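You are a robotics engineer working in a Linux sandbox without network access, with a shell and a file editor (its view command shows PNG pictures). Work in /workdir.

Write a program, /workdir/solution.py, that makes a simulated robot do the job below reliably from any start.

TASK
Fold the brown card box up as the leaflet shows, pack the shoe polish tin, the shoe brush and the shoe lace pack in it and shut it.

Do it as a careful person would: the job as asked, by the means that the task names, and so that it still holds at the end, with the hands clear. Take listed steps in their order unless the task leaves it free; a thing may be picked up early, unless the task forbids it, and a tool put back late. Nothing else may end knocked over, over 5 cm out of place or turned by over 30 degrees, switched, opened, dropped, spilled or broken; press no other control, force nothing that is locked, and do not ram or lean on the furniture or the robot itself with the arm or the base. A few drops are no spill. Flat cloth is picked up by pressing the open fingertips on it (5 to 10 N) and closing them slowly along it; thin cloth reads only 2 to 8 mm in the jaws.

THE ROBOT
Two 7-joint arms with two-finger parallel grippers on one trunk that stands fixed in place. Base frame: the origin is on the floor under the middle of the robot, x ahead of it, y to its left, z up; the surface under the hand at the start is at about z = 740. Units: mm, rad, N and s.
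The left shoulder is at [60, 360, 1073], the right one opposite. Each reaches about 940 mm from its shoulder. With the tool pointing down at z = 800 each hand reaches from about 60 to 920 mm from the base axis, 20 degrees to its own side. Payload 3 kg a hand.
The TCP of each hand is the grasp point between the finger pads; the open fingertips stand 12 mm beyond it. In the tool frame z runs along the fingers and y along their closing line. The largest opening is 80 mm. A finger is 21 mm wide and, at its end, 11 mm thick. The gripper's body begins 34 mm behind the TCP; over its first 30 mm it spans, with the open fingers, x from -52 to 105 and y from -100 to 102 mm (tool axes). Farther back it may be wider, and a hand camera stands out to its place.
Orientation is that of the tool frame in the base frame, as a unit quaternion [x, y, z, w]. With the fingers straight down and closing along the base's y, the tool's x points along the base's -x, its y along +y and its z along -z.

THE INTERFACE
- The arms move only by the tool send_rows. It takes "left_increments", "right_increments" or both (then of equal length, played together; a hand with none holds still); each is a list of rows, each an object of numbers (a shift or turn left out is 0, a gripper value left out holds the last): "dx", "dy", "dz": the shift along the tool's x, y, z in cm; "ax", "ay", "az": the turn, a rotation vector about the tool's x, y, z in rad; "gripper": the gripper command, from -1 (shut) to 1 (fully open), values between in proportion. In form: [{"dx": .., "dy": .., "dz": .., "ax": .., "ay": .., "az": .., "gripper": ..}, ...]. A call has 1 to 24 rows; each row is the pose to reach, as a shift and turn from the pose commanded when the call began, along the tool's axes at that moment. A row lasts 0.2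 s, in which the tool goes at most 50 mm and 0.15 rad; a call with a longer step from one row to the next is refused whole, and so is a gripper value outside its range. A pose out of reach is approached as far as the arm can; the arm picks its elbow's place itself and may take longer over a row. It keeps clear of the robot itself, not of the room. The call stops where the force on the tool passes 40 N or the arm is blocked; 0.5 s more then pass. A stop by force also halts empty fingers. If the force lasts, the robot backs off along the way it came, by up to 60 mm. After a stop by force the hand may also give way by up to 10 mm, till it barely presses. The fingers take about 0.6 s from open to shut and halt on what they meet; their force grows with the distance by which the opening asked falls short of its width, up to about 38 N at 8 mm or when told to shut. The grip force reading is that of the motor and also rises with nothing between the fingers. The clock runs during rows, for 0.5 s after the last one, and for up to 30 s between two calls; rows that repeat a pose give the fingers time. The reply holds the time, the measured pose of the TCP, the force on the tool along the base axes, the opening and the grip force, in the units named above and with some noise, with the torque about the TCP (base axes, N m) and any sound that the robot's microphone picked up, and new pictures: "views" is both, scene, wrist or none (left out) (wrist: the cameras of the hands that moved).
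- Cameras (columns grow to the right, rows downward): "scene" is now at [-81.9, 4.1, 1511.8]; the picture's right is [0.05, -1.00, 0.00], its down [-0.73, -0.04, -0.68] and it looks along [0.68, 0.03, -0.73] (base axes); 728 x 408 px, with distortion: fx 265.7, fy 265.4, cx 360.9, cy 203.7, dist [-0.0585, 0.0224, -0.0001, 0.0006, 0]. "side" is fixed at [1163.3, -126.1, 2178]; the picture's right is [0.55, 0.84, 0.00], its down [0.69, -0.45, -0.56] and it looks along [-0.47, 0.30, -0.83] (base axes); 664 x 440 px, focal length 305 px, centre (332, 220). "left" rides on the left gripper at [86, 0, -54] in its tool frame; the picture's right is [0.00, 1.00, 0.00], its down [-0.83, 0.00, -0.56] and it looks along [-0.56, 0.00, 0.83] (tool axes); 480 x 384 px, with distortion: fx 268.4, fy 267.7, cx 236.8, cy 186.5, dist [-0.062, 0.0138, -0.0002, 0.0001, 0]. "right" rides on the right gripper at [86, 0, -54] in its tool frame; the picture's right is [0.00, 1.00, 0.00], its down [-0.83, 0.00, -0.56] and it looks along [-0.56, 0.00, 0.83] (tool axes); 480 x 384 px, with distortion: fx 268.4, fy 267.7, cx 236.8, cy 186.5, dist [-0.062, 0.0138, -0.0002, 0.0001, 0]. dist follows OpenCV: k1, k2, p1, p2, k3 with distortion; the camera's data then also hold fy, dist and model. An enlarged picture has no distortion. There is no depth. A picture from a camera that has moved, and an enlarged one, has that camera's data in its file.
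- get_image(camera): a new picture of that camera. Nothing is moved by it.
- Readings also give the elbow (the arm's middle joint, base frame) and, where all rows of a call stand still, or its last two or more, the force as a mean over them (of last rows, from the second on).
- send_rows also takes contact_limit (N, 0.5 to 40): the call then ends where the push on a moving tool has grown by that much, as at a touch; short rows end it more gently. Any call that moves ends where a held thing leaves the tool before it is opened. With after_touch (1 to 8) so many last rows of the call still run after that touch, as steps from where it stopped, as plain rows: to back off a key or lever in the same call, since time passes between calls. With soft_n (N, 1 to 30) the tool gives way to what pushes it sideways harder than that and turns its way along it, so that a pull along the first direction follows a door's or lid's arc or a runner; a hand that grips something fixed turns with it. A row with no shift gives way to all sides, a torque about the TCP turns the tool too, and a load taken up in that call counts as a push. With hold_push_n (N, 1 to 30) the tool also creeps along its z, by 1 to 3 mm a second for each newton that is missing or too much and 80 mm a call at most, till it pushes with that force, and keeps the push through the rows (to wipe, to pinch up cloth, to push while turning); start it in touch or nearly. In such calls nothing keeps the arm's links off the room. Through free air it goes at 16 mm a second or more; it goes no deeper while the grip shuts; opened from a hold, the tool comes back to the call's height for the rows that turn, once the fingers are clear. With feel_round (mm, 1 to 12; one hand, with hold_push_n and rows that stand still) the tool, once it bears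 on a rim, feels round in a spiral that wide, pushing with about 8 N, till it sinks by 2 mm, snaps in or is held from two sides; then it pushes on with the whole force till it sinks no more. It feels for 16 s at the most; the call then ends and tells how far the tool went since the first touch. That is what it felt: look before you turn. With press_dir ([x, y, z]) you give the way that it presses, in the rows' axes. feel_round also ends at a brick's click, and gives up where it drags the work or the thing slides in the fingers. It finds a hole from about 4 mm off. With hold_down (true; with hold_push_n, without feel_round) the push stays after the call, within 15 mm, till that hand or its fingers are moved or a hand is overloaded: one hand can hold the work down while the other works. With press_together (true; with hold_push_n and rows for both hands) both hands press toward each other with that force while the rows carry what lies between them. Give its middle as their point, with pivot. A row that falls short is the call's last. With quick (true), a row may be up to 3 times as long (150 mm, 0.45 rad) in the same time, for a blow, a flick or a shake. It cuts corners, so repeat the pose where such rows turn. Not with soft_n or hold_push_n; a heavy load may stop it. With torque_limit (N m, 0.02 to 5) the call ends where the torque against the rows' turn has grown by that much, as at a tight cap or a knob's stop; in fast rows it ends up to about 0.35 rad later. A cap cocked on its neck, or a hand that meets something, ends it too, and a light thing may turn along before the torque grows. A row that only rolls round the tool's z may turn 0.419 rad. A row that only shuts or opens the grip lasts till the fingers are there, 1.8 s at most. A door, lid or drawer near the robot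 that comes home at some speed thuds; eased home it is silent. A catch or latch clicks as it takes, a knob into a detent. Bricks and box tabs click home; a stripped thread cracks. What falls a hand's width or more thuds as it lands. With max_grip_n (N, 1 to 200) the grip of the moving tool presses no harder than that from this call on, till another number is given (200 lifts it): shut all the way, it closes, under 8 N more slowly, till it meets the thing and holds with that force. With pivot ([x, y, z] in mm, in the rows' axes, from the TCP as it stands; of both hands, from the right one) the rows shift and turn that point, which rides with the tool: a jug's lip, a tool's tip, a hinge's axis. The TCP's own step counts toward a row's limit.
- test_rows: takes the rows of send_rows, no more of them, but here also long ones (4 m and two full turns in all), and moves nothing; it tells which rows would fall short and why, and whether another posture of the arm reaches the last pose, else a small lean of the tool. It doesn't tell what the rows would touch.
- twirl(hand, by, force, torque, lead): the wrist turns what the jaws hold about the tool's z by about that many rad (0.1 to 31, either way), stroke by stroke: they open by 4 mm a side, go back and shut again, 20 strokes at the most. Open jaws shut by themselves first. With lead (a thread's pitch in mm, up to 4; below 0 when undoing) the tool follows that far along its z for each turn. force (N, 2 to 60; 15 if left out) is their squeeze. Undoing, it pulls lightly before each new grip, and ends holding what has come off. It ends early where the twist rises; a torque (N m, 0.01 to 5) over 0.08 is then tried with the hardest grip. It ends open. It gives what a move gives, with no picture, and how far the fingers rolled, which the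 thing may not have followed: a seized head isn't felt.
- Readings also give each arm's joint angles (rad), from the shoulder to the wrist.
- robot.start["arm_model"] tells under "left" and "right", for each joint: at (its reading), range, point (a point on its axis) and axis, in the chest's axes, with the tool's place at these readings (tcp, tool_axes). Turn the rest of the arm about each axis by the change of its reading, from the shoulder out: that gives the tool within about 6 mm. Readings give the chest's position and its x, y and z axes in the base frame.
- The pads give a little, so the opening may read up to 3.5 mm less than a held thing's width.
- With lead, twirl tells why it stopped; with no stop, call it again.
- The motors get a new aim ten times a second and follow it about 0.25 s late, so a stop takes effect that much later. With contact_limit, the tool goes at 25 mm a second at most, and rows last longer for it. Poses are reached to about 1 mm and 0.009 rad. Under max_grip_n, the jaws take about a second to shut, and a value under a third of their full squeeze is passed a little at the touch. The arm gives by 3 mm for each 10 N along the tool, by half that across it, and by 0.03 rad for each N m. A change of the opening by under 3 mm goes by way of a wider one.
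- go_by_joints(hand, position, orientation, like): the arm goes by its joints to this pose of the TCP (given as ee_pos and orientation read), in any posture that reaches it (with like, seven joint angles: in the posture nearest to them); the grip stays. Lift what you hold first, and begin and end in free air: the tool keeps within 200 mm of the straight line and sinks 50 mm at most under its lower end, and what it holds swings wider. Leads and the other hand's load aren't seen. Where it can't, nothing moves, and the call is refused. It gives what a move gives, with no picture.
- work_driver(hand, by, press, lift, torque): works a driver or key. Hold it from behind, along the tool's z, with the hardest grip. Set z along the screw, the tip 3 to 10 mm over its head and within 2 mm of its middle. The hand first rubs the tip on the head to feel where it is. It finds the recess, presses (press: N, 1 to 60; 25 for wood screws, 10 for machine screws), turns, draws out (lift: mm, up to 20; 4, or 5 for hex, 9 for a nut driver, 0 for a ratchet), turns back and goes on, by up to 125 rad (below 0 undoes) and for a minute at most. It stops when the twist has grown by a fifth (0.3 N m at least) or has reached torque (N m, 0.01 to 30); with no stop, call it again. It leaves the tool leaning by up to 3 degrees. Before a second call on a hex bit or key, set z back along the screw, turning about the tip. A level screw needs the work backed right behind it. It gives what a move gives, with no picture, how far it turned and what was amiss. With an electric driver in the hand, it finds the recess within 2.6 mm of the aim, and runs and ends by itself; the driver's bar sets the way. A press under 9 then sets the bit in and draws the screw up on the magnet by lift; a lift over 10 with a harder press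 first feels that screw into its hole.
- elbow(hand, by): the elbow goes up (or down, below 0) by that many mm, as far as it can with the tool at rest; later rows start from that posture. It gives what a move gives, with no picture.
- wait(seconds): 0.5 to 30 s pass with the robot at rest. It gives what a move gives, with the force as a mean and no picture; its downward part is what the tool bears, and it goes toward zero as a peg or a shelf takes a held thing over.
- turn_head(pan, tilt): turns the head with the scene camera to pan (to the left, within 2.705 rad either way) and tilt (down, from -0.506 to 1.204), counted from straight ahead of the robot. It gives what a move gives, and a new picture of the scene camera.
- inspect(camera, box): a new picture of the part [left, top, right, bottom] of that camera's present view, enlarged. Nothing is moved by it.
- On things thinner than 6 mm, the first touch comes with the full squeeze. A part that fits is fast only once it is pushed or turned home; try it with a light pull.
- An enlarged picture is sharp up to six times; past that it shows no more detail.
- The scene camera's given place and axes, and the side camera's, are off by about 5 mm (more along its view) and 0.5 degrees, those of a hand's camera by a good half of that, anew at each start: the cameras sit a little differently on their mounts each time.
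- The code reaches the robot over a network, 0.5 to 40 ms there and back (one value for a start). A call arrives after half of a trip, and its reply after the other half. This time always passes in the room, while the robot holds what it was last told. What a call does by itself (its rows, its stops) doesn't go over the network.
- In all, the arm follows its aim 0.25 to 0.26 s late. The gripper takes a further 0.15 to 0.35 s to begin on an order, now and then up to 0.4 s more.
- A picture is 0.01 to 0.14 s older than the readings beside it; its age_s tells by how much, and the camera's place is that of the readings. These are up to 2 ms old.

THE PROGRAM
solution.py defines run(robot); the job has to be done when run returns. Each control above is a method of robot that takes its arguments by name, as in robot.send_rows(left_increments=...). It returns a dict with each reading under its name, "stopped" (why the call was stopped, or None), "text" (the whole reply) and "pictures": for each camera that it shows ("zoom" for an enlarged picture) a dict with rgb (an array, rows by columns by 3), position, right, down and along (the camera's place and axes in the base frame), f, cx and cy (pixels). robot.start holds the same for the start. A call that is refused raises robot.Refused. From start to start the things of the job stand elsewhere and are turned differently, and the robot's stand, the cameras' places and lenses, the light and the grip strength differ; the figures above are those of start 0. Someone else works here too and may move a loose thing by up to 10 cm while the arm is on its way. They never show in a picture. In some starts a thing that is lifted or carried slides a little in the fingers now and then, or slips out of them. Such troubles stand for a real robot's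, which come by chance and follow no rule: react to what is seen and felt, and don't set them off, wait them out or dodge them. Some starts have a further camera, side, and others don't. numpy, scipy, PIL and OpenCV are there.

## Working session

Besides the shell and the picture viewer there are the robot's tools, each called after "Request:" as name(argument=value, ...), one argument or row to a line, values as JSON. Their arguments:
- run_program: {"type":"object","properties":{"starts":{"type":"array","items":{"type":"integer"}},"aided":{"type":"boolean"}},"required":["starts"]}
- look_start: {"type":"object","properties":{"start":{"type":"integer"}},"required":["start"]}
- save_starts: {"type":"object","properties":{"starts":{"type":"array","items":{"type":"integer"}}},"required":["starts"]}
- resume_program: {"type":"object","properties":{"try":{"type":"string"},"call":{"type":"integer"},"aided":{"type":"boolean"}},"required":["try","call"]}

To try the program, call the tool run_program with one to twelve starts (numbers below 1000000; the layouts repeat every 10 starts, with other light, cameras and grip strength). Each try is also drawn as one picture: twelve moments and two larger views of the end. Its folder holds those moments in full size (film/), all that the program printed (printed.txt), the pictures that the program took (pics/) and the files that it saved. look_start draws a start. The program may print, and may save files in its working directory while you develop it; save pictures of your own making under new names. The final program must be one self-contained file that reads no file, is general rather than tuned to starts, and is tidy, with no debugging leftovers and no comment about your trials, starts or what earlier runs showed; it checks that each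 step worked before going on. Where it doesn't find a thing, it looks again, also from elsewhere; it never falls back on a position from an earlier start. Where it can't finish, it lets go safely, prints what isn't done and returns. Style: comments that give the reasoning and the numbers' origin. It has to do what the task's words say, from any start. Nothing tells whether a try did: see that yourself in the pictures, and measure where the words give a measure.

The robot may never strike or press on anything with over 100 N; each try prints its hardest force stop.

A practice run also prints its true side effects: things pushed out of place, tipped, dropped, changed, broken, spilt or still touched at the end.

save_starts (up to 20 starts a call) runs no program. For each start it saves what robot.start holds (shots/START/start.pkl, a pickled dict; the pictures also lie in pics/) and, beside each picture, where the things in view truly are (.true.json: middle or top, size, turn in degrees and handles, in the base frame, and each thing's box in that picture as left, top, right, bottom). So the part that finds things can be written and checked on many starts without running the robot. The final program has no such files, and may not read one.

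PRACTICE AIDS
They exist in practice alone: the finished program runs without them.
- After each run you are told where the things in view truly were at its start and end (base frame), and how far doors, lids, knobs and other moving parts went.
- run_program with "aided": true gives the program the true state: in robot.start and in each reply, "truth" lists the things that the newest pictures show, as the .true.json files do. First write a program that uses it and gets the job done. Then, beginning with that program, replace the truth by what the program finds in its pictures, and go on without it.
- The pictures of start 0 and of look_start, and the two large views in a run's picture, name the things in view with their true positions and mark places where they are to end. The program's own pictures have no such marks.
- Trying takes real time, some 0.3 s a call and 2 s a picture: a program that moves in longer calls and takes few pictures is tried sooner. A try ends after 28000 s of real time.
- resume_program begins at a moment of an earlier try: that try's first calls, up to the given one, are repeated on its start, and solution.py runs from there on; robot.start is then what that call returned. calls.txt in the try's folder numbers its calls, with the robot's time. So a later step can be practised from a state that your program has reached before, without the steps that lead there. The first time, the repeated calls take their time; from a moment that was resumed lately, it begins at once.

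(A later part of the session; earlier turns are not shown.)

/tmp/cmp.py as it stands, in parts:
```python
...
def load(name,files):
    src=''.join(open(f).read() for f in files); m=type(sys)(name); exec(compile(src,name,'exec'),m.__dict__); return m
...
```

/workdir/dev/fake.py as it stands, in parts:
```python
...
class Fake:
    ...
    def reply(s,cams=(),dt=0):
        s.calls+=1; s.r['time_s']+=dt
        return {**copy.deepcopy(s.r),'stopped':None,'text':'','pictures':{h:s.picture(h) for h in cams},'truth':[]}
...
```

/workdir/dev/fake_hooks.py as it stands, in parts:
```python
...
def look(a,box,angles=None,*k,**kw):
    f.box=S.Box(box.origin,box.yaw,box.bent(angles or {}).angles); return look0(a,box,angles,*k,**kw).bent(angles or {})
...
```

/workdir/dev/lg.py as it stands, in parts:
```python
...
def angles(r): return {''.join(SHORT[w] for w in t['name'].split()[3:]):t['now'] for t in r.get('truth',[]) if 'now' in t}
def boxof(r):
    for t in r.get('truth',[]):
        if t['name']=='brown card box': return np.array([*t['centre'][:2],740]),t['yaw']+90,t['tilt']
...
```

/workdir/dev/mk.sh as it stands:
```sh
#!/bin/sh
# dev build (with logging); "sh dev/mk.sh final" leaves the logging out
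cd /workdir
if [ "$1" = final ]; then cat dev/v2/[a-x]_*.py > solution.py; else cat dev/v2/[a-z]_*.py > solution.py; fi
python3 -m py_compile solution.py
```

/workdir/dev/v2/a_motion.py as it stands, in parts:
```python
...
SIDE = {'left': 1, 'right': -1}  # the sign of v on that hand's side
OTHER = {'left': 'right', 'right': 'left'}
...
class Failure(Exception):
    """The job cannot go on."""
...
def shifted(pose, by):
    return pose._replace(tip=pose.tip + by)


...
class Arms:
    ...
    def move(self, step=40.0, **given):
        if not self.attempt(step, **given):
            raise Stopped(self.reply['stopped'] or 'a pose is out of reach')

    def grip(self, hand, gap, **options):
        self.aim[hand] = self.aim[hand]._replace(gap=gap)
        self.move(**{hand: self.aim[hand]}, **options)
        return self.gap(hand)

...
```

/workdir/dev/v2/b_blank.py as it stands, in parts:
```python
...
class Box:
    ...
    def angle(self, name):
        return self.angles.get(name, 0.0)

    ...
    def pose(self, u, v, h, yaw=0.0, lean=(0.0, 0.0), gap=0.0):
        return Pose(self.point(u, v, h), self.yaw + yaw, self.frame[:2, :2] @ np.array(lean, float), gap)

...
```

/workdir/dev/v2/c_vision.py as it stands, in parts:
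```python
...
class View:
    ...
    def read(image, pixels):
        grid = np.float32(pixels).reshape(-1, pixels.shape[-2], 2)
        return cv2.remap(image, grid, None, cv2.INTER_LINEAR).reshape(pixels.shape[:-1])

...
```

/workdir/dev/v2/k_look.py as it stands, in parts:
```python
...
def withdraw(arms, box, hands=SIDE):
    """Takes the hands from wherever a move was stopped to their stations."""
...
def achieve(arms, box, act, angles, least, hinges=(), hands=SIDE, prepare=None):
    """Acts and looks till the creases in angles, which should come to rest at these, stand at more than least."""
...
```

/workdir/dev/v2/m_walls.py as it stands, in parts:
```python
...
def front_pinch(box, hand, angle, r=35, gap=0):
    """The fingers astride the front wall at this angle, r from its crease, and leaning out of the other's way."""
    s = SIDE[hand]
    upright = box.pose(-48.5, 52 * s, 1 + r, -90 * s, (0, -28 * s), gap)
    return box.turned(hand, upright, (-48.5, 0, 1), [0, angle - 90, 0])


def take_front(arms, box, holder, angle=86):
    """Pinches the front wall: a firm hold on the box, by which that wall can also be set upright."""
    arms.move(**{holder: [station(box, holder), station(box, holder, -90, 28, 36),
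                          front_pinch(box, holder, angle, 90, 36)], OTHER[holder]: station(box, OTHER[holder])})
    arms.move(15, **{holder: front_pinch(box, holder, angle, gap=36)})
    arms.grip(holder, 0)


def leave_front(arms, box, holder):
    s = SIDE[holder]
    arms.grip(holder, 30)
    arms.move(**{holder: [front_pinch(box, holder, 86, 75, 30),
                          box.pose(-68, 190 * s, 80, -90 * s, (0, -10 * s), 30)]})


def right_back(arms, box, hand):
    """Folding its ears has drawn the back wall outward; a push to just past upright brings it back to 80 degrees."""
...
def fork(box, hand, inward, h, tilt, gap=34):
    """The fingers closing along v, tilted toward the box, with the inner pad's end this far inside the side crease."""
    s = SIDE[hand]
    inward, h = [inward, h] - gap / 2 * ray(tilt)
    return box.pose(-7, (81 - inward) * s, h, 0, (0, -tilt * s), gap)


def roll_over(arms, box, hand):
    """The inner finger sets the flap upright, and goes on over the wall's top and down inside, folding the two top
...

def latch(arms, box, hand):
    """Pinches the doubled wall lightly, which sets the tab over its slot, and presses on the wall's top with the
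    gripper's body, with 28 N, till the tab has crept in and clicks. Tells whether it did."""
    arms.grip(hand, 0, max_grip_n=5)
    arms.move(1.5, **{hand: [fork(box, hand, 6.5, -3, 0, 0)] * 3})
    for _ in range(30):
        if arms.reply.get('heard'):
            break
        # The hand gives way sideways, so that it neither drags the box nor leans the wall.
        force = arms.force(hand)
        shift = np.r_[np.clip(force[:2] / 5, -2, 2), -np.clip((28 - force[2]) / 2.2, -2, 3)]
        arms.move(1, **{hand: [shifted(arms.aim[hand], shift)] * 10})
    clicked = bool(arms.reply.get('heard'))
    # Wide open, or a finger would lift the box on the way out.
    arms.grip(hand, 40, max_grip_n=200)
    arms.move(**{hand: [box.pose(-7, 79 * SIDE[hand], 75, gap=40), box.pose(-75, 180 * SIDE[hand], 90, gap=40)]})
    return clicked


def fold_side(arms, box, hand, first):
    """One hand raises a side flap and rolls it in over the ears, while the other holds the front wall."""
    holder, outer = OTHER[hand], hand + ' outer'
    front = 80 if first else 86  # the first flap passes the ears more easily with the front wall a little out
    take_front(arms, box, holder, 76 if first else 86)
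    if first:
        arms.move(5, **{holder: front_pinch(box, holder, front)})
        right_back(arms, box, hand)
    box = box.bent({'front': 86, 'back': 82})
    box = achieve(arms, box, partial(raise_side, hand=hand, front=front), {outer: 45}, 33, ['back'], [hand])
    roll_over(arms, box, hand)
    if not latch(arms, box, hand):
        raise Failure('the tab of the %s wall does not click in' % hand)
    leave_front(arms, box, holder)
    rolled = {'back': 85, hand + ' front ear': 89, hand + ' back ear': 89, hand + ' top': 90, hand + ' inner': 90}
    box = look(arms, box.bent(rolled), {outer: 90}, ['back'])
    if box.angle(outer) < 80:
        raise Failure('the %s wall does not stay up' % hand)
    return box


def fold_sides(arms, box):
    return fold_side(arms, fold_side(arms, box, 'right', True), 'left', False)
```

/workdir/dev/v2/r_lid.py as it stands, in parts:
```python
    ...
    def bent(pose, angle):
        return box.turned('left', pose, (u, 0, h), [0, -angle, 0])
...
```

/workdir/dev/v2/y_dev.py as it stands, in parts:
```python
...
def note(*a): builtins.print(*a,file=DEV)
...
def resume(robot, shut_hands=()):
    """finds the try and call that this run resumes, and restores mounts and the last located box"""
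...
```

Request:
run_program(
  starts=[11,13,16],
  aided=true,
)

```text
start 11: the program ran to its end; ended at 492 s after 203 calls; force stops 0; side effects: none; picture: runs/060_start11/film.png
truly, at the start (base frame, mm): brown card box middle [640.0, 74.0, 741.0], turned -71.0 degrees; shoe polish tin middle [625.0, 293.0, 749.0], turned -71.0 degrees; brown card box inside top [644.0, 75.0, 742.0], turned -71.0 degrees; shoe brush middle [624.0, -272.0, 751.0], turned -96.0 degrees; shoe lace pack middle [733.0, -318.0, 749.0], turned -86.0 degrees; brown card box left inner wall middle [588.0, 228.0, 741.0], turned to -0.0 degrees (shut 90.0, open 0.0); brown card box left wall top middle [597.0, 202.0, 741.0], turned to -0.0 degrees (shut 90.0, open 0.0); brown card box left outer wall middle [606.0, 175.0, 741.0], turned to -0.0 degrees (shut 90.0, open 0.0); brown card box left front ear middle [540.0, 145.0, 741.0], turned to -0.0 degrees (shut 90.0, open 0.0); brown card box left back ear middle [678.0, 191.0, 741.0], turned to 0.0 degrees (shut 90.0, open 0.0); brown card box front wall middle [570.0, 50.0, 741.0], turned to 0.0 degrees (shut 90.0, open 0.0); brown card box right front ear middle [603.0, -44.0, 741.0], turned to -0.0 degrees (shut 90.0, open 0.0); brown card box right inner wall middle [692.0, -81.0, 741.0], turned to -0.0 degrees (shut 90.0, open 0.0); brown card box back wall middle [711.0, 97.0, 741.0], turned to -0.0 degrees (shut 90.0, open 0.0); brown card box left lid wing middle [753.0, 208.0, 741.0], turned to 0.0 degrees (shut 90.0, open 0.0); brown card box right wall top middle [684.0, -55.0, 741.0], turned to -0.0 degrees (shut 90.0, open 0.0)
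truly, at the end (base frame, mm): brown card box middle [584.0, -20.0, 741.0], turned -88.0 degrees; shoe polish tin middle [625.0, 293.0, 749.0], turned -71.0 degrees; brown card box inside top [588.0, -20.0, 742.0], turned -88.0 degrees; shoe brush middle [624.0, -272.0, 751.0], turned -96.0 degrees; shoe lace pack middle [733.0, -318.0, 749.0], turned -86.0 degrees; brown card box right wall top middle [587.0, -99.0, 793.0], turned to 86.6 degrees (shut 90.0, open 0.0); brown card box right front ear middle [557.0, -100.0, 767.0], turned to 89.3 degrees (shut 90.0, open 0.0); brown card box right inner wall middle [587.0, -96.0, 768.0], turned to 92.6 degrees (shut 90.0, open 0.0); brown card box right outer wall middle [587.0, -101.0, 767.0], turned to 89.4 degrees (shut 90.0, open 0.0); brown card box right lid wing middle [648.0, -109.0, 841.0], turned to 0.4 degrees (shut 90.0, open 0.0); brown card box right back ear middle [618.0, -97.0, 768.0], turned to 89.3 degrees (shut 90.0, open 0.0); brown card box front wall middle [533.0, -22.0, 767.0], turned to 84.9 degrees (shut 90.0, open 0.0); brown card box lid middle [644.0, -18.0, 840.0], turned to -0.5 degrees (shut 90.0, open 0.0); brown card box tuck flap middle [653.0, -17.0, 909.0], turned to -0.0 degrees (shut 90.0, open 0.0); brown card box left wall top middle [579.0, 92.0, 784.0], turned to 52.0 degrees (shut 90.0, open 0.0); brown card box left inner wall middle [580.0, 68.0, 794.0], turned to 58.8 degrees (shut 90.0, open 0.0)
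truly, parts that move: brown card box left inner wall turns from 90 (shut) to 0 (open) degrees: -0 at the start, -0 to 99.8 on the way, 58.8 at the end; brown card box left wall top turns from 90 (shut) to 0 (open) degrees: -0 at the start, -0.3 to 92.4 on the way, 52 at the end; brown card box left outer wall turns from 90 (shut) to 0 (open) degrees: -0 at the start, -2 to 90.6 on the way, 89.4 at the end; brown card box left front ear turns from 90 (shut) to 0 (open) degrees: -0 at the start, -4.1 to 157.7 on the way, 89.2 at the end; brown card box left back ear turns from 90 (shut) to 0 (open) degrees: 0 at the start, -4.4 to 150.2 on the way, 89.3 at the end; brown card box front wall turns from 90 (shut) to 0 (open) degrees: 0 at the start, 0 to 139.6 on the way, 84.9 at the end; brown card box right front ear turns from 90 (shut) to 0 (open) degrees: -0 at the start, -4.1 to 156.9 on the way, 89.3 at the end; brown card box right inner wall turns from 90 (shut) to 0 (open) degrees: -0 at the start, -0 to 114.2 on the way, 92.6 at the end
Stopped: the tab of the left wall does not click in. Not done: raise and roll in the side walls; pack the lace pack; pack the brush; pack the tin; fold in the left wing; fold in the right wing and the tuck flap, and shut the lid.

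start 13: the program ran to its end; ended at 479 s after 200 calls; force stops 0; side effects: none; picture: runs/060_start13/film.png
truly, at the start (base frame, mm): brown card box middle [647.0, 76.0, 741.0], turned -110.0 degrees; shoe polish tin middle [619.0, 326.0, 749.0], turned -111.0 degrees; brown card box inside top [651.0, 75.0, 742.0], turned -110.0 degrees; shoe brush middle [657.0, -292.0, 751.0], turned -103.0 degrees; shoe lace pack middle [726.0, -321.0, 749.0], turned -86.0 degrees; brown card box left front ear middle [612.0, 194.0, 741.0], turned to -0.0 degrees (shut 90.0, open 0.0); brown card box front wall middle [577.0, 101.0, 741.0], turned to 0.0 degrees (shut 90.0, open 0.0); brown card box right inner wall middle [592.0, -77.0, 741.0], turned to -0.0 degrees (shut 90.0, open 0.0); brown card box left outer wall middle [683.0, 177.0, 741.0], turned to -0.0 degrees (shut 90.0, open 0.0); brown card box left wall top middle [692.0, 204.0, 741.0], turned to -0.0 degrees (shut 90.0, open 0.0); brown card box right wall top middle [602.0, -51.0, 741.0], turned to -0.0 degrees (shut 90.0, open 0.0); brown card box left inner wall middle [701.0, 230.0, 741.0], turned to -0.0 degrees (shut 90.0, open 0.0); brown card box right back ear middle [682.0, -42.0, 741.0], turned to 0.0 degrees (shut 90.0, open 0.0); brown card box right lid wing middle [757.0, -60.0, 741.0], turned to 0.0 degrees (shut 90.0, open 0.0); brown card box right front ear middle [545.0, 7.0, 741.0], turned to -0.0 degrees (shut 90.0, open 0.0); brown card box right outer wall middle [611.0, -25.0, 741.0], turned to -0.0 degrees (shut 90.0, open 0.0)
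truly, at the end (base frame, mm): brown card box middle [599.0, -10.0, 741.0], turned -88.0 degrees; shoe polish tin middle [619.0, 326.0, 749.0], turned -111.0 degrees; brown card box inside top [603.0, -10.0, 742.0], turned -88.0 degrees; shoe brush middle [657.0, -292.0, 751.0], turned -103.0 degrees; shoe lace pack middle [726.0, -321.0, 749.0], turned -86.0 degrees; brown card box right wall top middle [602.0, -88.0, 793.0], turned to 86.5 degrees (shut 90.0, open 0.0); brown card box right front ear middle [572.0, -89.0, 767.0], turned to 89.4 degrees (shut 90.0, open 0.0); brown card box right inner wall middle [601.0, -86.0, 768.0], turned to 92.7 degrees (shut 90.0, open 0.0); brown card box right outer wall middle [602.0, -91.0, 767.0], turned to 89.4 degrees (shut 90.0, open 0.0); brown card box right lid wing middle [662.0, -99.0, 841.0], turned to 1.2 degrees (shut 90.0, open 0.0); brown card box right back ear middle [632.0, -87.0, 768.0], turned to 89.3 degrees (shut 90.0, open 0.0); brown card box front wall middle [549.0, -11.0, 767.0], turned to 86.1 degrees (shut 90.0, open 0.0); brown card box lid middle [659.0, -8.0, 840.0], turned to -0.2 degrees (shut 90.0, open 0.0); brown card box tuck flap middle [668.0, -7.0, 909.0], turned to -0.0 degrees (shut 90.0, open 0.0); brown card box left wall top middle [596.0, 103.0, 784.0], turned to 52.1 degrees (shut 90.0, open 0.0); brown card box left inner wall middle [596.0, 79.0, 795.0], turned to 56.7 degrees (shut 90.0, open 0.0)
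truly, parts that move: brown card box left front ear turns from 90 (shut) to 0 (open) degrees: -0 at the start, -2.6 to 154.9 on the way, 88 at the end; brown card box front wall turns from 90 (shut) to 0 (open) degrees: 0 at the start, 0 to 138.7 on the way, 86.1 at the end; brown card box right inner wall turns from 90 (shut) to 0 (open) degrees: -0 at the start, -0 to 114.4 on the way, 92.7 at the end; brown card box left outer wall turns from 90 (shut) to 0 (open) degrees: -0 at the start, -2.5 to 90.5 on the way, 89.2 at the end; brown card box left wall top turns from 90 (shut) to 0 (open) degrees: -0 at the start, -0.4 to 92.3 on the way, 52.1 at the end; brown card box right wall top turns from 90 (shut) to 0 (open) degrees: -0 at the start, -0.5 to 88.4 on the way, 86.5 at the end; brown card box left inner wall turns from 90 (shut) to 0 (open) degrees: -0 at the start, -0 to 96.6 on the way, 56.7 at the end; brown card box right back ear turns from 90 (shut) to 0 (open) degrees: 0 at the start, -1.1 to 154.1 on the way, 89.3 at the end
Stopped: the tab of the left wall does not click in. Not done: raise and roll in the side walls; pack the lace pack; pack the brush; pack the tin; fold in the left wing; fold in the right wing and the tuck flap, and shut the lid.

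start 16: the program ran to its end; ended at 605 s after 255 calls; force stops 0; side effects: none; picture: runs/060_start16/film.png
truly, at the start (base frame, mm): brown card box middle [654.0, 24.0, 741.0], turned -62.0 degrees; shoe polish tin middle [661.0, 277.0, 749.0], turned -99.0 degrees; brown card box inside top [657.0, 26.0, 742.0], turned -62.0 degrees; shoe brush middle [640.0, -274.0, 751.0], turned -59.0 degrees; shoe lace pack middle [740.0, -285.0, 749.0], turned -90.0 degrees; brown card box left front ear middle [543.0, 78.0, 741.0], turned to -0.0 degrees (shut 90.0, open 0.0); brown card box left inner wall middle [578.0, 168.0, 741.0], turned to -0.0 degrees (shut 90.0, open 0.0); brown card box left wall top middle [591.0, 144.0, 741.0], turned to -0.0 degrees (shut 90.0, open 0.0); brown card box left outer wall middle [604.0, 119.0, 741.0], turned to -0.0 degrees (shut 90.0, open 0.0); brown card box left back ear middle [672.0, 145.0, 741.0], turned to 0.0 degrees (shut 90.0, open 0.0); brown card box right front ear middle [635.0, -98.0, 741.0], turned to -0.0 degrees (shut 90.0, open 0.0); brown card box front wall middle [588.0, -11.0, 741.0], turned to 0.0 degrees (shut 90.0, open 0.0); brown card box back wall middle [720.0, 58.0, 741.0], turned to -0.0 degrees (shut 90.0, open 0.0); brown card box right inner wall middle [729.0, -121.0, 741.0], turned to -0.0 degrees (shut 90.0, open 0.0); brown card box left lid wing middle [744.0, 174.0, 741.0], turned to 0.0 degrees (shut 90.0, open 0.0); brown card box right wall top middle [716.0, -96.0, 741.0], turned to -0.0 degrees (shut 90.0, open 0.0)
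truly, at the end (base frame, mm): brown card box middle [596.0, 1.0, 741.0], turned -90.0 degrees; shoe polish tin middle [593.0, 2.0, 751.0], turned -101.0 degrees; brown card box inside top [600.0, 1.0, 742.0], turned -90.0 degrees; shoe brush middle [596.0, 49.0, 753.0], turned 178.0 degrees; shoe lace pack middle [594.0, -44.0, 751.0], turned -179.0 degrees; brown card box right wall top middle [596.0, -78.0, 793.0], turned to 86.5 degrees (shut 90.0, open 0.0); brown card box right back ear middle [624.0, -78.0, 766.0], turned to 89.4 degrees (shut 90.0, open 0.0); brown card box right outer wall middle [596.0, -80.0, 767.0], turned to 89.4 degrees (shut 90.0, open 0.0); brown card box right lid wing middle [598.0, -72.0, 772.0], turned to 88.9 degrees (shut 90.0, open 0.0); brown card box right inner wall middle [596.0, -75.0, 768.0], turned to 92.7 degrees (shut 90.0, open 0.0); brown card box right front ear middle [566.0, -77.0, 767.0], turned to 89.4 degrees (shut 90.0, open 0.0); brown card box left wall top middle [597.0, 80.0, 793.0], turned to 90.4 degrees (shut 90.0, open 0.0); brown card box left front ear middle [567.0, 80.0, 767.0], turned to 89.4 degrees (shut 90.0, open 0.0); brown card box left outer wall middle [597.0, 82.0, 767.0], turned to 89.4 degrees (shut 90.0, open 0.0); brown card box left lid wing middle [599.0, 74.0, 772.0], turned to 88.8 degrees (shut 90.0, open 0.0); brown card box left inner wall middle [597.0, 77.0, 768.0], turned to 88.8 degrees (shut 90.0, open 0.0)
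truly, parts that move: brown card box left front ear turns from 90 (shut) to 0 (open) degrees: -0 at the start, -3.7 to 156 on the way, 89.4 at the end; brown card box left inner wall turns from 90 (shut) to 0 (open) degrees: -0 at the start, -0 to 102.1 on the way, 88.8 at the end; brown card box left wall top turns from 90 (shut) to 0 (open) degrees: -0 at the start, -0.4 to 92.2 on the way, 90.4 at the end; brown card box left outer wall turns from 90 (shut) to 0 (open) degrees: -0 at the start, -2.9 to 90.8 on the way, 89.4 at the end; brown card box left back ear turns from 90 (shut) to 0 (open) degrees: 0 at the start, -4.3 to 154.4 on the way, 89.3 at the end; brown card box right front ear turns from 90 (shut) to 0 (open) degrees: -0 at the start, -3.7 to 157.9 on the way, 89.4 at the end; brown card box front wall turns from 90 (shut) to 0 (open) degrees: 0 at the start, 0 to 139.3 on the way, 85.2 at the end; brown card box back wall turns from 90 (shut) to 0 (open) degrees: -0 at the start, -0 to 88.7 on the way, 88.7 at the end
The box is folded, packed and shut.
```

```bash
cd /workdir; for s in 11 13 16; do echo == $s; grep -v spot runs/060_start$s/dev.txt | cut -c1-250 | sed -n '7,16p'; done; python3 dev/lg.py 060_start11 130 175 fW,bW,LoW,LWt,LiW,RoW | cut -c1-120
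```

```text
== 11
[81] t200 ['look:11', 'achieve:8'] 4.3s box [587.8 -18. ] y1.2 q0.96 err [-0.2  0. ] 0.1 fW=72(?) bW=69(?) RfE=88(89) RbE=82(81)
[104] t258 ['look:11', 'achieve:8'] 4.1s box [588.7 -17.7] y1.0 q0.96 err [-0.3  0.3] 0.1 fW=72(?) bW=66(?) LfE=92(90) LbE=86(85) RfE=88(89) RbE=82(81)
[122] t301 ['look:11', 'achieve:8'] 1.0s box [589.5 -17.2] y0.7 q0.96 err [0.5 1.8] -0.3 fW=86(86) bW=80(78) LfE=92(90) LbE=86(85) RfE=88(89) RbE=82(?) RoW=46(?)
   NOTE 141 ['latch:11', 'fold_side:11'] None ['heard: click']
[146] t355 ['look:11', 'fold_side:15'] 1.6s box [589.8 -18.2] y1.0 q0.93 err [-0.2  0.8] -0.0 fW=86(?) bW=84(?) LfE=92(90) LbE=86(85) RfE=89(89) RbE=89(89) RoW=89(89) RWt=90(87) RiW=90(92)
[159] t384 ['look:11', 'achieve:8'] 1.1s box [590.8 -20.7] y1.1 q0.95 err [-0.2 -1.7] 0.1 fW=86(86) bW=83(83) LfE=92(90) LbE=86(?) LoW=43(?) RfE=89(89) RbE=89(89) RoW=89(89) RWt=90(87) RiW=90(92)
== 13
[82] t200 ['look:11', 'achieve:8'] 4.4s box [594.4  -9.1] y1.7 q0.99 err [0.4 0.9] -0.1 fW=71(?) bW=65(?) RfE=88(90) RbE=84(83)
[105] t258 ['look:11', 'achieve:8'] 4.0s box [595.9  -9.1] y1.6 q0.97 err [0.9 0.9] 0.4 fW=71(?) bW=68(?) LfE=89(88) LbE=87(86) RfE=88(90) RbE=84(83)
[123] t300 ['look:11', 'achieve:8'] 1.0s box [599.3  -8.5] y1.6 q0.95 err [1.3 1.5] -0.4 fW=86(85) bW=79(78) LfE=89(88) LbE=87(86) RfE=88(90) RbE=84(?) RoW=46(?)
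   NOTE 138 ['latch:11', 'fold_side:11'] None ['heard: click']
[143] t344 ['look:11', 'fold_side:15'] 2.6s box [598.9  -9.3] y1.9 q0.92 err [0.9 0.7] -0.1 fW=86(?) bW=84(?) LfE=89(88) LbE=87(86) RfE=89(89) RbE=89(89) RoW=90(89) RWt=90(87) RiW=90(92)
[156] t374 ['look:11', 'achieve:8'] 0.8s box [600.2 -10.1] y2.2 q0.95 err [ 1.2 -1.1] 0.2 fW=86(86) bW=84(83) LfE=89(88) LbE=87(?) LoW=44(?) RfE=89(89) RbE=89(89) RoW=90(89) RWt=90(87) RiW=90(92)
== 16
[81] t202 ['look:11', 'achieve:8'] 4.1s box [594.2  -2.1] y2.5 q0.99 err [ 0.2 -0.1] -0.4 fW=71(?) bW=68(?) RfE=87(90) RbE=88(87)
[104] t260 ['look:11', 'achieve:8'] 4.0s box [595.6  -2. ] y2.3 q0.98 err [0.6 0. ] 0.2 fW=71(?) bW=67(?) LfE=90(89) LbE=83(83) RfE=87(90) RbE=88(87)
[122] t304 ['look:11', 'achieve:8'] 1.2s box [596.8  -2.1] y2.2 q0.97 err [0.8 0.9] 0.2 fW=86(86) bW=80(79) LfE=90(89) LbE=83(83) RfE=87(90) RbE=88(?) RoW=47(?)
   NOTE 136 ['latch:11', 'fold_side:11'] None ['heard: click']
[141] t347 ['look:11', 'fold_side:15'] 2.5s box [597.  -2.] y2.4 q0.94 err [1. 0.] 0.4 fW=86(?) bW=83(?) LfE=90(89) LbE=83(83) RfE=89(89) RbE=89(89) RoW=89(89) RWt=90(87) RiW=90(92)
[154] t378 ['look:11', 'achieve:8'] 0.8s box [597.1  -3.3] y2.8 q0.96 err [ 1.1 -1.3] -0.2 fW=86(86) bW=83(83) LfE=90(89) LbE=83(?) LoW=47(?) RfE=89(89) RbE=89(89) RoW=89(89) RWt=90(87) RiW=90(93)
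   NOTE 164 ['latch:4', 'fold_side:11'] None ['heard: click']
[169] t408 ['look:11', 'fold_side:15'] 2.6s box [597.  -2.] y2.5 q0.90 err [ 1. -0.] -0.2 fW=86(?) bW=84(?) LfE=89(89) LbE=89(?) LoW=90(89) LWt=90(90) LiW=90(89) RfE=89(89) RbE=89(?) RoW=89(89) RWt=90(87) RiW=90(93)
[181] t436 ['fetch:14', 'pack:5'] 0.2s box [596.7  -1.7] y2.4 q0.84 err [0.7 0.3] -0.6 fW=86(86) bW=84(84) LfE=89(?) LbE=89(?) LoW=90(?) LWt=90(90) LiW=90(?) RfE=89(89) RbE=89(89) RoW=89(89) RWt=90(87) RiW=90(93)
[195] t468 ['fetch:14', 'pack:5'] 0.2s box [596.5  -2.1] y2.6 q0.92 err [ 0.5 -0.1] -0.4 fW=86(86) bW=84(84) LfE=89(89) LbE=89(89) LoW=90(89) LWt=90(90) LiW=90(89) RfE=89(?) RbE=89(?) RoW=89(?) RWt=90(87) RiW=90(?)
130 roll_over:11 R-7,-77,12 g22 | box589,-18 y1 fW=86 bW=79 LoW=1 LWt=-0 RoW=89
131 latch:3 R-7,-78,12 F1,-2,0 g6 | box589,-18 y1 fW=86 bW=79 LoW=1 LWt=-0 RoW=90
132 latch:4 R-5,-78,9 F-8,-12,28 g6 | box590,-16 y1 fW=86 bW=80 LoW=1 LWt=-0 RoW=90
133 latch:11 R-5,-79,9 F1,-6,23 g6 | box590,-15 y1 fW=86 bW=80 LoW=1 LWt=-0 RoW=90
134 latch:11 R-5,-79,8 F1,-5,25 g6 | box590,-15 y1 fW=86 bW=81 LoW=1 LWt=-0 RoW=90
135 latch:11 R-5,-79,8 F-0,-4,27 g6 | box590,-15 y1 fW=86 bW=81 LoW=1 LWt=-0 RoW=90
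136 latch:11 R-5,-78,8 F-0,-2,27 g6 | box590,-16 y1 fW=86 bW=81 LoW=1 LWt=-0 RoW=90
137 latch:11 R-5,-78,7 F-1,-3,29 g6 | box590,-16 y1 fW=86 bW=82 LoW=1 LWt=-0 RoW=90
138 latch:11 R-5,-79,7 F1,-0,27 g6 | box590,-16 y1 fW=86 bW=82 LoW=1 LWt=-0 RoW=90
139 latch:11 R-5,-79,7 F-0,-2,27 g6 | box590,-16 y1 fW=86 bW=83 LoW=1 LWt=-0 RoW=90
140 latch:11 R-5,-79,7 F0,-1,29 g6 | box590,-16 y1 fW=86 bW=83 LoW=1 LWt=-0 RoW=90
141 latch:11 R-5,-79,7 F1,-1,28 g6 | box590,-16 y1 fW=86 bW=83 LoW=1 LWt=-0 RoW=90 click
142 latch:14 R-6,-79,8 F-1,-1,4 g40 | box590,-17 y1 fW=86 bW=83 LoW=1 LWt=-0 RoW=90
143 latch:15 R-77,-179,90 g40 | box589,-18 y1 fW=86 bW=83 LoW=1 LWt=-0 LiW=0
144 leave_front:2 L-52,53,35 g30 | box590,-19 y1 fW=86 bW=83 LoW=1 LWt=-0 LiW=0
145 leave_front:3 L-68,191,81 g30 | box590,-19 y1 LoW=1 LWt=-0 LiW=0 RoW=89
146 look:9 L-43,127,169 g0 R-45,-124,169 g0 | box590,-19 y1 RoW=89
147 take_front:2 L-44,215,120 g0 R-55,-53,92 g36 | box590,-19 y1 fW=86 bW=83 LiW=0 RoW=89
148 take_front:4 R-51,-50,37 g36 | box590,-19 y1 fW=86 bW=83 LiW=0 RoW=89
149 take_front:5 R-51,-51,36 g2 | box590,-18 y1 fW=86 bW=83 LiW=0 RoW=89
150 raise_side:15 L-23,212,60 g0 | box590,-19 y1 fW=86 bW=83 LoW=1 LWt=-0 LiW=0 RoW=89
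151 raise_side:16 L-22,211,13 g0 | box590,-19 y1 fW=86 bW=83 LoW=1 LWt=-0 LiW=0 RoW=89
152 raise_side:17 R-51,-55,40 g2 | box590,-20 y1 t8 fW=86 bW=83 LoW=1 LWt=-0 LiW=0 RoW=89
153 raise_side:18 L-21,176,13 g0 | box590,-21 y1 t8 fW=86 bW=83 LoW=4 LWt=3 LiW=2 RoW=89
154 raise_side:19 L-23,173,16 g0 R-51,-51,37 F-0,-1,4 g2 | box591,-20 y1 fW=86 LoW=14 LWt=9 LiW=8 RoW=89
155 raise_side:20 L-24,90,24 g0 | box591,-20 y1 fW=86 LoW=86 LWt=1 LiW=1 RoW=89
156 raise_side:23 R-51,-51,37 F-1,-1,3 g2 | box591,-20 y1 fW=86 LoW=85 LWt=1 LiW=1 RoW=89
157 raise_side:24 | box591,-20 y1 fW=86 LoW=85 LWt=1 LiW=1 RoW=89
158 raise_side:25 L-22,191,45 g0 | box591,-19 y1 fW=86 bW=83 LoW=43 LWt=0 LiW=1 RoW=89
159 look:9 L-47,174,168 g0 | box591,-19 y1 fW=86 bW=83 LiW=1 RoW=89
160 roll_over:4 L-7,210,53 g34 | box591,-19 y1 fW=86 bW=83 LoW=43 LWt=0 LiW=1 RoW=89
161 roll_over:5 L-6,108,76 g34 | box591,-20 y1 fW=86 LoW=83 LWt=14 LiW=4 RoW=89
162 roll_over:6 L-8,72,61 g34 | box591,-19 y1 fW=86 LoW=91 LWt=49 LiW=13 RoW=89
163 roll_over:7 L-7,67,26 F0,2,2 g34 | box591,-20 y1 fW=86 LoW=90 LWt=91 LiW=46 RoW=89
164 roll_over:8 L-7,69,25 g34 | box591,-19 y1 fW=86 LoW=90 LWt=92 LiW=50 RoW=89
165 roll_over:9 L-7,71,26 F0,2,0 g20 | box591,-20 y1 fW=86 LoW=90 LWt=91 LiW=62 RoW=89
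166 roll_over:10 L-7,72,13 g22 | box591,-19 y1 fW=86 LoW=90 LWt=92 LiW=69 RoW=89
167 roll_over:11 L-7,76,13 F0,-2,-0 g22 | box591,-19 y1 fW=86 LoW=89 LWt=92 LiW=74 RoW=89
168 latch:3 L-6,76,13 g13 | box591,-19 y1 fW=86 LoW=90 LWt=80 LiW=92 RoW=89
169 latch:4 L-6,76,7 F-8,8,24 g11 | box591,-20 y1 fW=86 LoW=90 LWt=75 LiW=100 RoW=89
170 latch:11 L-5,76,6 F-4,6,24 g11 | box591,-20 y1 fW=86 LoW=90 LWt=75 LiW=99 RoW=89
171 latch:11 L-5,76,6 F-4,4,30 g11 | box591,-20 y1 fW=86 LoW=90 LWt=75 LiW=99 RoW=89
172 latch:11 L-5,76,6 F-1,2,27 g11 | box591,-20 y1 fW=86 LoW=90 LWt=76 LiW=99 RoW=89
173 latch:11 L-5,76,6 F1,0,26 g11 | box591,-20 y1 fW=86 LoW=90 LWt=76 LiW=99 RoW=89
174 latch:11 L-5,76,6 F2,-2,26 g11 | box591,-20 y1 fW=86 LoW=90 LWt=76 LiW=98 RoW=89
175 latch:11 L-5,76,6 F1,-0,27 g11 | box591,-20 y1 fW=86 LoW=90 LWt=76 LiW=98 RoW=89
```

View /workdir/runs/060_start11/film.png

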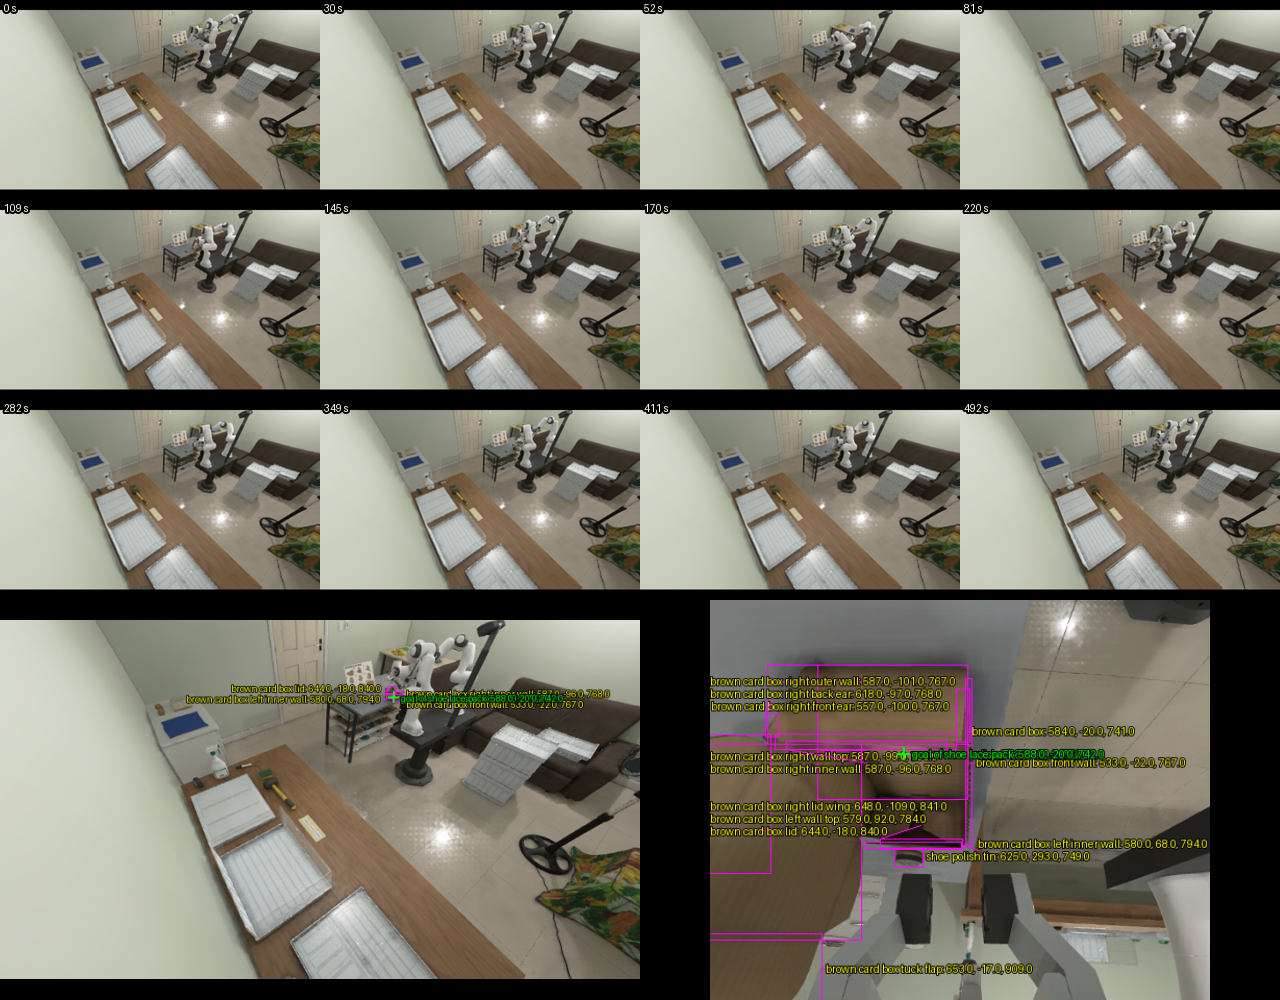

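```bash
cd /workdir; cat > /tmp/t3.py <<'E'
import sys; sys.path.insert(0,'/workdir/dev'); import lg, numpy as np
from scipy.spatial.transform import Rotation as Rot
for run in sys.argv[1:]:
    L=lg.load(run); b=None; A={}
    out={'left':'','right':''}; cnt={'left':0,'right':0}
    for n,name,c,kw,r in L:
        b=lg.boxof(r) or b; A.update(lg.angles(r))
        if c and c[0].split(':')[0] in('roll_in','roll_over','latch'):
            h='left' if 'left_increments' in kw else 'right'; H=h[0].upper(); cnt[h]+=1
            R=Rot.from_euler('z',b[1],degrees=True); tip=np.array(r[h+'_ee_pos'])+12*Rot.from_quat(r[h+'_orientation']).as_matrix()[:,2]; p=R.inv().apply(tip-b[0])
            k=cnt[h]-(1 if c[0].startswith('roll_in') else 0)
            if 4<=k<=10: out[h]+=' | v%.0f g%.0f %.0f/%.0f'%(abs(p[1]),r[h+'_finger_gap'],A[H+'Wt'],A[H+'iW'])
            if r.get('heard'): out[h]+=' click@%d'%k
    for h in ('right','left'): print(run,h[0],out[h])
E
python3 /tmp/t3.py 051_start9 052_start0 052_start2 052_start4 052_start5 052_start7 060_start11 060_start13 060_start16
```

```text
051_start9 r  | v67 g34 74/63 | v70 g34 74/67 | v72 g20 73/82 | v74 g22 72/91 | v78 g22 72/96 | v78 g6 71/109 | v78 g7 73/106 click@13
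051_start9 l  | v69 g34 91/49 | v71 g34 91/51 | v71 g22 91/60 | v75 g22 91/73 | v77 g23 90/78 | v78 g6 73/108 | v78 g6 89/92 click@10
052_start0 r  | v67 g34 69/69 | v70 g34 70/71 | v70 g23 67/84 | v74 g22 65/98 | v78 g22 65/103 | v78 g6 64/115 | v78 g7 65/114 click@15
052_start0 l  | v68 g34 91/48 | v71 g34 91/51 | v71 g23 91/60 | v74 g22 91/73 | v77 g22 90/77 | v79 g6 71/109 | v79 g6 89/91 click@10
052_start2 r  | v67 g34 74/66 | v70 g34 73/69 | v71 g22 72/80 | v74 g22 70/93 | v78 g22 70/100 | v79 g6 69/112 | v78 g6 71/109 click@14
052_start2 l  | v67 g34 92/46 | v71 g34 92/50 | v71 g22 92/59 | v74 g22 92/71 | v77 g22 91/75 | v79 g6 72/108 | v78 g7 90/90 click@10
052_start4 r  | v67 g34 76/62 | v69 g34 76/65 | v72 g21 74/79 | v74 g22 74/89 | v78 g23 74/95 | v78 g6 73/107 | v78 g6 77/104 click@13
052_start4 l  | v67 g34 92/44 | v70 g34 92/49 | v71 g23 91/58 | v73 g22 92/70 | v76 g23 92/74 | v76 g11 76/99 | v79 g7 91/89 click@10
052_start5 r  | v67 g34 74/65 | v70 g34 74/67 | v70 g23 73/78 | v73 g22 71/92 | v78 g22 71/97 | v79 g6 71/109 | v79 g7 74/106 click@13
052_start5 l  | v67 g34 91/45 | v69 g34 91/48 | v72 g20 92/60 | v73 g22 92/70 | v77 g22 91/76 | v77 g11 74/100 | v78 g6 90/91 click@10
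052_start7 r  | v66 g34 75/62 | v68 g34 76/65 | v70 g22 75/76 | v73 g22 73/90 | v78 g22 73/96 | v79 g6 72/108 | v79 g7 76/104 click@12
052_start7 l  | v68 g34 90/48 | v70 g34 91/51 | v71 g20 91/63 | v73 g22 91/71 | v77 g22 90/76 | v79 g6 72/109 | v79 g6 89/92 click@10
060_start11 r  | v66 g34 72/66 | v68 g34 72/68 | v71 g21 69/83 | v73 g22 67/96 | v77 g22 67/101 | v78 g6 67/113 | v78 g6 66/114 click@19
060_start11 l  | v67 g34 91/46 | v69 g34 92/50 | v71 g20 91/62 | v72 g22 92/69 | v76 g22 92/74 | v76 g13 80/92 | v76 g11 75/100
060_start13 r  | v65 g34 70/66 | v66 g34 70/69 | v71 g20 67/87 | v73 g23 66/96 | v77 g23 66/101 | v79 g6 66/114 | v78 g8 65/114 click@15
060_start13 l  | v66 g34 91/47 | v69 g34 91/50 | v71 g23 91/60 | v74 g22 92/71 | v76 g22 91/75 | v75 g14 82/88 | v75 g13 78/94
060_start16 r  | v67 g34 72/67 | v68 g34 72/69 | v72 g20 70/85 | v73 g22 69/94 | v78 g22 68/100 | v79 g7 68/112 | v78 g6 69/111 click@14
060_start16 l  | v67 g34 91/45 | v68 g34 91/46 | v70 g21 91/60 | v72 g22 92/68 | v77 g22 92/75 | v78 g10 74/102 | v78 g7 90/91 click@10
```

```bash
cd /workdir; python3 - <<'E'
s=open('dev/v2/m_walls.py').read()
old=s[s.index('def latch('):s.index('def fold_sides')]
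new='''def latch(arms, box, hand):
    """Pinches the doubled wall, which slides the tab along the floor to its slot, and presses on the wall's top with
    the gripper's body, with 28 N, till the tab has crept in and clicks. Tells whether it did."""
    for force in (14, 28):
        if arms.grip(hand, 0, max_grip_n=force) < 8.5:  # outer wall, ear and inner wall make 6 mm
            break
    # Now a light grip, so that the pads can slide down the outer wall.
    arms.move(1.5, max_grip_n=5, **{hand: [fork(box, hand, 6.5, -3, 0, 0)] * 3})
    for _ in range(20):
        if arms.reply.get('heard'):
            break
        # The hand gives way sideways, so that it neither drags the box nor leans the wall.
        force = arms.force(hand)
        shift = np.r_[np.clip(force[:2] / 5, -2, 2), -np.clip((28 - force[2]) / 2.2, -2, 3)]
        arms.move(1, **{hand: [shifted(arms.aim[hand], shift)] * 10})
    clicked = bool(arms.reply.get('heard'))
    # Wide open, or a finger would lift the box on the way out.
    arms.grip(hand, 40, max_grip_n=200)
    arms.move(**{hand: [box.pose(-7, 79 * SIDE[hand], 75, gap=40), box.pose(-75, 180 * SIDE[hand], 90, gap=40)]})
    return clicked


def roll_in(arms, box, hand):
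    outer, top, inner = (hand + ' ' + part for part in ('outer', 'top', 'inner'))
    for _ in range(3):
        try:
            roll_over(arms, box, hand)
            if latch(arms, box, hand):
                return box.bent({outer: 90, top: 90, inner: 90, hand + ' front ear': 89, hand + ' back ear': 89})
        except Stopped:
            withdraw(arms, box, [hand])
        # Unlatched, the inner wall springs up to 0.6 of its two creases' 90 degrees, and can be rolled in anew.
        box = look(arms, box.bent({outer: 89, top: 54, inner: 54}), hinges=[outer, inner], hands=[hand])
    raise Failure('the tab of the %s wall does not click in' % hand)


def fold_side(arms, box, hand, first):
    """One hand raises a side flap and rolls it in over the ears, while the other holds the front wall."""
    holder, outer = OTHER[hand], hand + ' outer'
    front = 80 if first else 86  # the first flap passes the ears more easily with the front wall a little out
    take_front(arms, box, holder, 76 if first else 86)
    if first:
        arms.move(5, **{holder: front_pinch(box, holder, front)})
        right_back(arms, box, hand)
    box = box.bent({'front': 86, 'back': 82})
    box = achieve(arms, box, partial(raise_side, hand=hand, front=front), {outer: 45}, 33, ['back'], [hand])
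    box = roll_in(arms, box, hand)
    leave_front(arms, box, holder)
    box = look(arms, box, {outer: 90}, ['back'])
    if box.angle(outer) < 80:
        raise Failure('the %s wall does not stay up' % hand)
    return box


'''
s=s.replace(old,new); open('dev/v2/m_walls.py','w').write(s)
E
cat > dev/v2/z_run.py <<'E'

def run(robot):
    a,box,n=resume(robot,['right'])
    note('box',box.origin,box.yaw,box.angles)
    a.aim['left']=fork(box,'left',13.5,13,0,22)._replace(tip=a.aim['left'].tip)
    note('first',latch(a,box,'left'))
    look(a,box.bent({'left outer':90,'left top':90,'left inner':90}),hinges=['left inner'],hands=['left'])
E
sh dev/mk.sh; python3 dev/lg.py 060_start13 156 168 LoW,LWt,LiW | cut -c1-120; sed -n '165,169p' runs/060_start13/calls.txt | cut -c1-100; sed -n '1,3p' runs/060_start13/calls.txt | cut -c1-200
```

```text
156 look:9 L-43,175,167 g0 | box599,-9 y2 LiW=1
157 roll_over:4 L-5,210,53 g34 | box599,-9 y2 LoW=44 LWt=-0 LiW=1
158 roll_over:5 L-7,108,76 g34 | box599,-10 y2 LoW=82 LWt=13 LiW=5
159 roll_over:6 L-5,74,62 g34 | box599,-10 y2 LoW=90 LWt=47 LiW=13
160 roll_over:7 L-5,66,26 g34 | box599,-9 y2 LoW=90 LWt=91 LiW=47
161 roll_over:8 L-5,69,26 g34 | box599,-9 y2 LoW=90 LWt=91 LiW=50
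162 roll_over:9 L-5,71,25 g23 | box599,-10 y2 LoW=90 LWt=91 LiW=60
163 roll_over:10 L-5,74,13 g22 | box599,-9 y2 LoW=90 LWt=92 LiW=71
164 roll_over:11 L-6,76,13 F-1,-3,0 g22 | box599,-8 y2 LoW=89 LWt=91 LiW=75
165 latch:3 L-5,75,13 F-0,-4,0 g14 | box598,-7 y2 LoW=89 LWt=82 LiW=88
166 latch:4 L-3,75,7 F-6,5,19 g13 | box599,-10 y2 LoW=90 LWt=78 LiW=94
167 latch:11 L-4,75,6 F-1,2,21 g13 | box600,-10 y2 LoW=90 LWt=78 LiW=94
168 latch:11 L-4,75,6 F-5,3,28 g13 | box600,-10 y2 LoW=90 LWt=78 LiW=94
165 390.0 s send_rows
166 393.2 s send_rows
167 396.3 s send_rows
168 399.0 s send_rows
169 401.6 s send_rows
1 4.7 s send_rows
2 8.1 s send_rows
3 15.1 s send_rows
```

Request:
resume_program(
  try="060_start13",
  call=164,
  aided=true,
)

```text
start 13: the program ran to its end; ended at 399 s after 5 calls; force stops 0; side effects: care box front is still touched; picture: runs/061_start13/film.png
truly, at the start (base frame, mm): brown card box middle [647.0, 76.0, 741.0], turned -110.0 degrees; shoe polish tin middle [619.0, 326.0, 749.0], turned -111.0 degrees; brown card box inside top [651.0, 75.0, 742.0], turned -110.0 degrees; shoe brush middle [657.0, -292.0, 751.0], turned -103.0 degrees; shoe lace pack middle [726.0, -321.0, 749.0], turned -86.0 degrees; brown card box left front ear middle [612.0, 194.0, 741.0], turned to -0.0 degrees (shut 90.0, open 0.0); brown card box front wall middle [577.0, 101.0, 741.0], turned to 0.0 degrees (shut 90.0, open 0.0); brown card box right inner wall middle [592.0, -77.0, 741.0], turned to -0.0 degrees (shut 90.0, open 0.0); brown card box left outer wall middle [683.0, 177.0, 741.0], turned to -0.0 degrees (shut 90.0, open 0.0); brown card box left wall top middle [692.0, 204.0, 741.0], turned to -0.0 degrees (shut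 90.0, open 0.0); brown card box right wall top middle [602.0, -51.0, 741.0], turned to -0.0 degrees (shut 90.0, open 0.0); brown card box left inner wall middle [701.0, 230.0, 741.0], turned to -0.0 degrees (shut 90.0, open 0.0); brown card box right back ear middle [682.0, -42.0, 741.0], turned to 0.0 degrees (shut 90.0, open 0.0); brown card box right lid wing middle [757.0, -60.0, 741.0], turned to 0.0 degrees (shut 90.0, open 0.0); brown card box right front ear middle [545.0, 7.0, 741.0], turned to -0.0 degrees (shut 90.0, open 0.0); brown card box right outer wall middle [611.0, -25.0, 741.0], turned to -0.0 degrees (shut 90.0, open 0.0)
truly, at the end (base frame, mm): brown card box middle [599.0, -10.0, 741.0], turned -88.0 degrees; shoe polish tin middle [619.0, 326.0, 749.0], turned -111.0 degrees; brown card box inside top [603.0, -10.0, 742.0], turned -88.0 degrees; shoe brush middle [657.0, -292.0, 751.0], turned -103.0 degrees; shoe lace pack middle [726.0, -321.0, 749.0], turned -86.0 degrees; brown card box right front ear middle [572.0, -89.0, 767.0], turned to 89.4 degrees (shut 90.0, open 0.0); brown card box right wall top middle [601.0, -88.0, 793.0], turned to 85.9 degrees (shut 90.0, open 0.0); brown card box right inner wall middle [601.0, -86.0, 768.0], turned to 93.3 degrees (shut 90.0, open 0.0); brown card box right outer wall middle [601.0, -91.0, 767.0], turned to 89.4 degrees (shut 90.0, open 0.0); brown card box front wall middle [549.0, -11.0, 767.0], turned to 85.8 degrees (shut 90.0, open 0.0); brown card box right back ear middle [632.0, -87.0, 768.0], turned to 89.3 degrees (shut 90.0, open 0.0); brown card box back wall middle [650.0, -8.0, 767.0], turned to 83.3 degrees (shut 90.0, open 0.0); brown card box right lid wing middle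 [662.0, -99.0, 841.0], turned to 1.3 degrees (shut 90.0, open 0.0); brown card box lid middle [659.0, -8.0, 840.0], turned to -0.3 degrees (shut 90.0, open 0.0); brown card box left front ear middle [567.0, 68.0, 767.0], turned to 89.4 degrees (shut 90.0, open 0.0); brown card box left inner wall middle [596.0, 66.0, 768.0], turned to 89.8 degrees (shut 90.0, open 0.0)
truly, parts that move: brown card box left front ear turns from 90 (shut) to 0 (open) degrees: -0 at the start, -3.8 to 154 on the way, 89.4 at the end; brown card box front wall turns from 90 (shut) to 0 (open) degrees: 0 at the start, 0 to 139.4 on the way, 85.8 at the end; brown card box right inner wall turns from 90 (shut) to 0 (open) degrees: -0 at the start, -0.2 to 117.6 on the way, 93.3 at the end; brown card box left outer wall turns from 90 (shut) to 0 (open) degrees: -0 at the start, -2.3 to 90.6 on the way, 90.6 at the end; brown card box left wall top turns from 90 (shut) to 0 (open) degrees: -0 at the start, -0.4 to 91.2 on the way, 89.4 at the end; brown card box right wall top turns from 90 (shut) to 0 (open) degrees: -0 at the start, -0.5 to 88 on the way, 85.9 at the end; brown card box left inner wall turns from 90 (shut) to 0 (open) degrees: -0 at the start, -0.1 to 103.8 on the way, 89.8 at the end; brown card box right back ear turns from 90 (shut) to 0 (open) degrees: 0 at the start, -1.1 to 156 on the way, 89.3 at the end
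```

```bash
cd /workdir; cat runs/061_start13/dev.txt | cut -c1-250; python3 dev/lg.py 061_start13 160 175 LoW,LWt,LiW | cut -c1-120
```

```text
resumed /workdir/runs/060_start13 164 2.0
box [600.2 -10.1 740. ] 2.1925067883460425 {'back': np.float64(83.5025393610467), 'front': 86, 'right front ear': 89, 'right back ear': 89, 'left front ear': np.float64(89.31949739468998), 'left back ear': np.float64(87.25209272738086), 'right outer'
   NOTE 166 ['latch:7'] None ['heard: click']
first True
[169] t399 ['look:11'] 0.4s box [600.   -9.5] y1.8 q0.86 err [1.  0.5] -0.2 fW=86(86) bW=84(83) LfE=89(89) LbE=87(?) LoW=90(?) LWt=90(?) LiW=96(90) RfE=89(89) RbE=89(89) RoW=90(89) RWt=90(86) RiW=90(93)
165 latch:4 L-5,79,13 g6 | box599,-9 y2 LoW=90 LWt=77 LiW=104
166 latch:7 L-3,78,7 F-3,11,22 g7 | box599,-11 y2 LoW=90 LWt=89 LiW=91 click
167 latch:17 L-3,78,7 F-2,9,20 g40 | box599,-12 y2 LoW=91 LWt=90 LiW=90
168 latch:18 L-76,177,89 g40 | box599,-10 y2 LWt=89
169 look:9 L-49,173,171 g0 | box599,-10 y2 LiW=90
```

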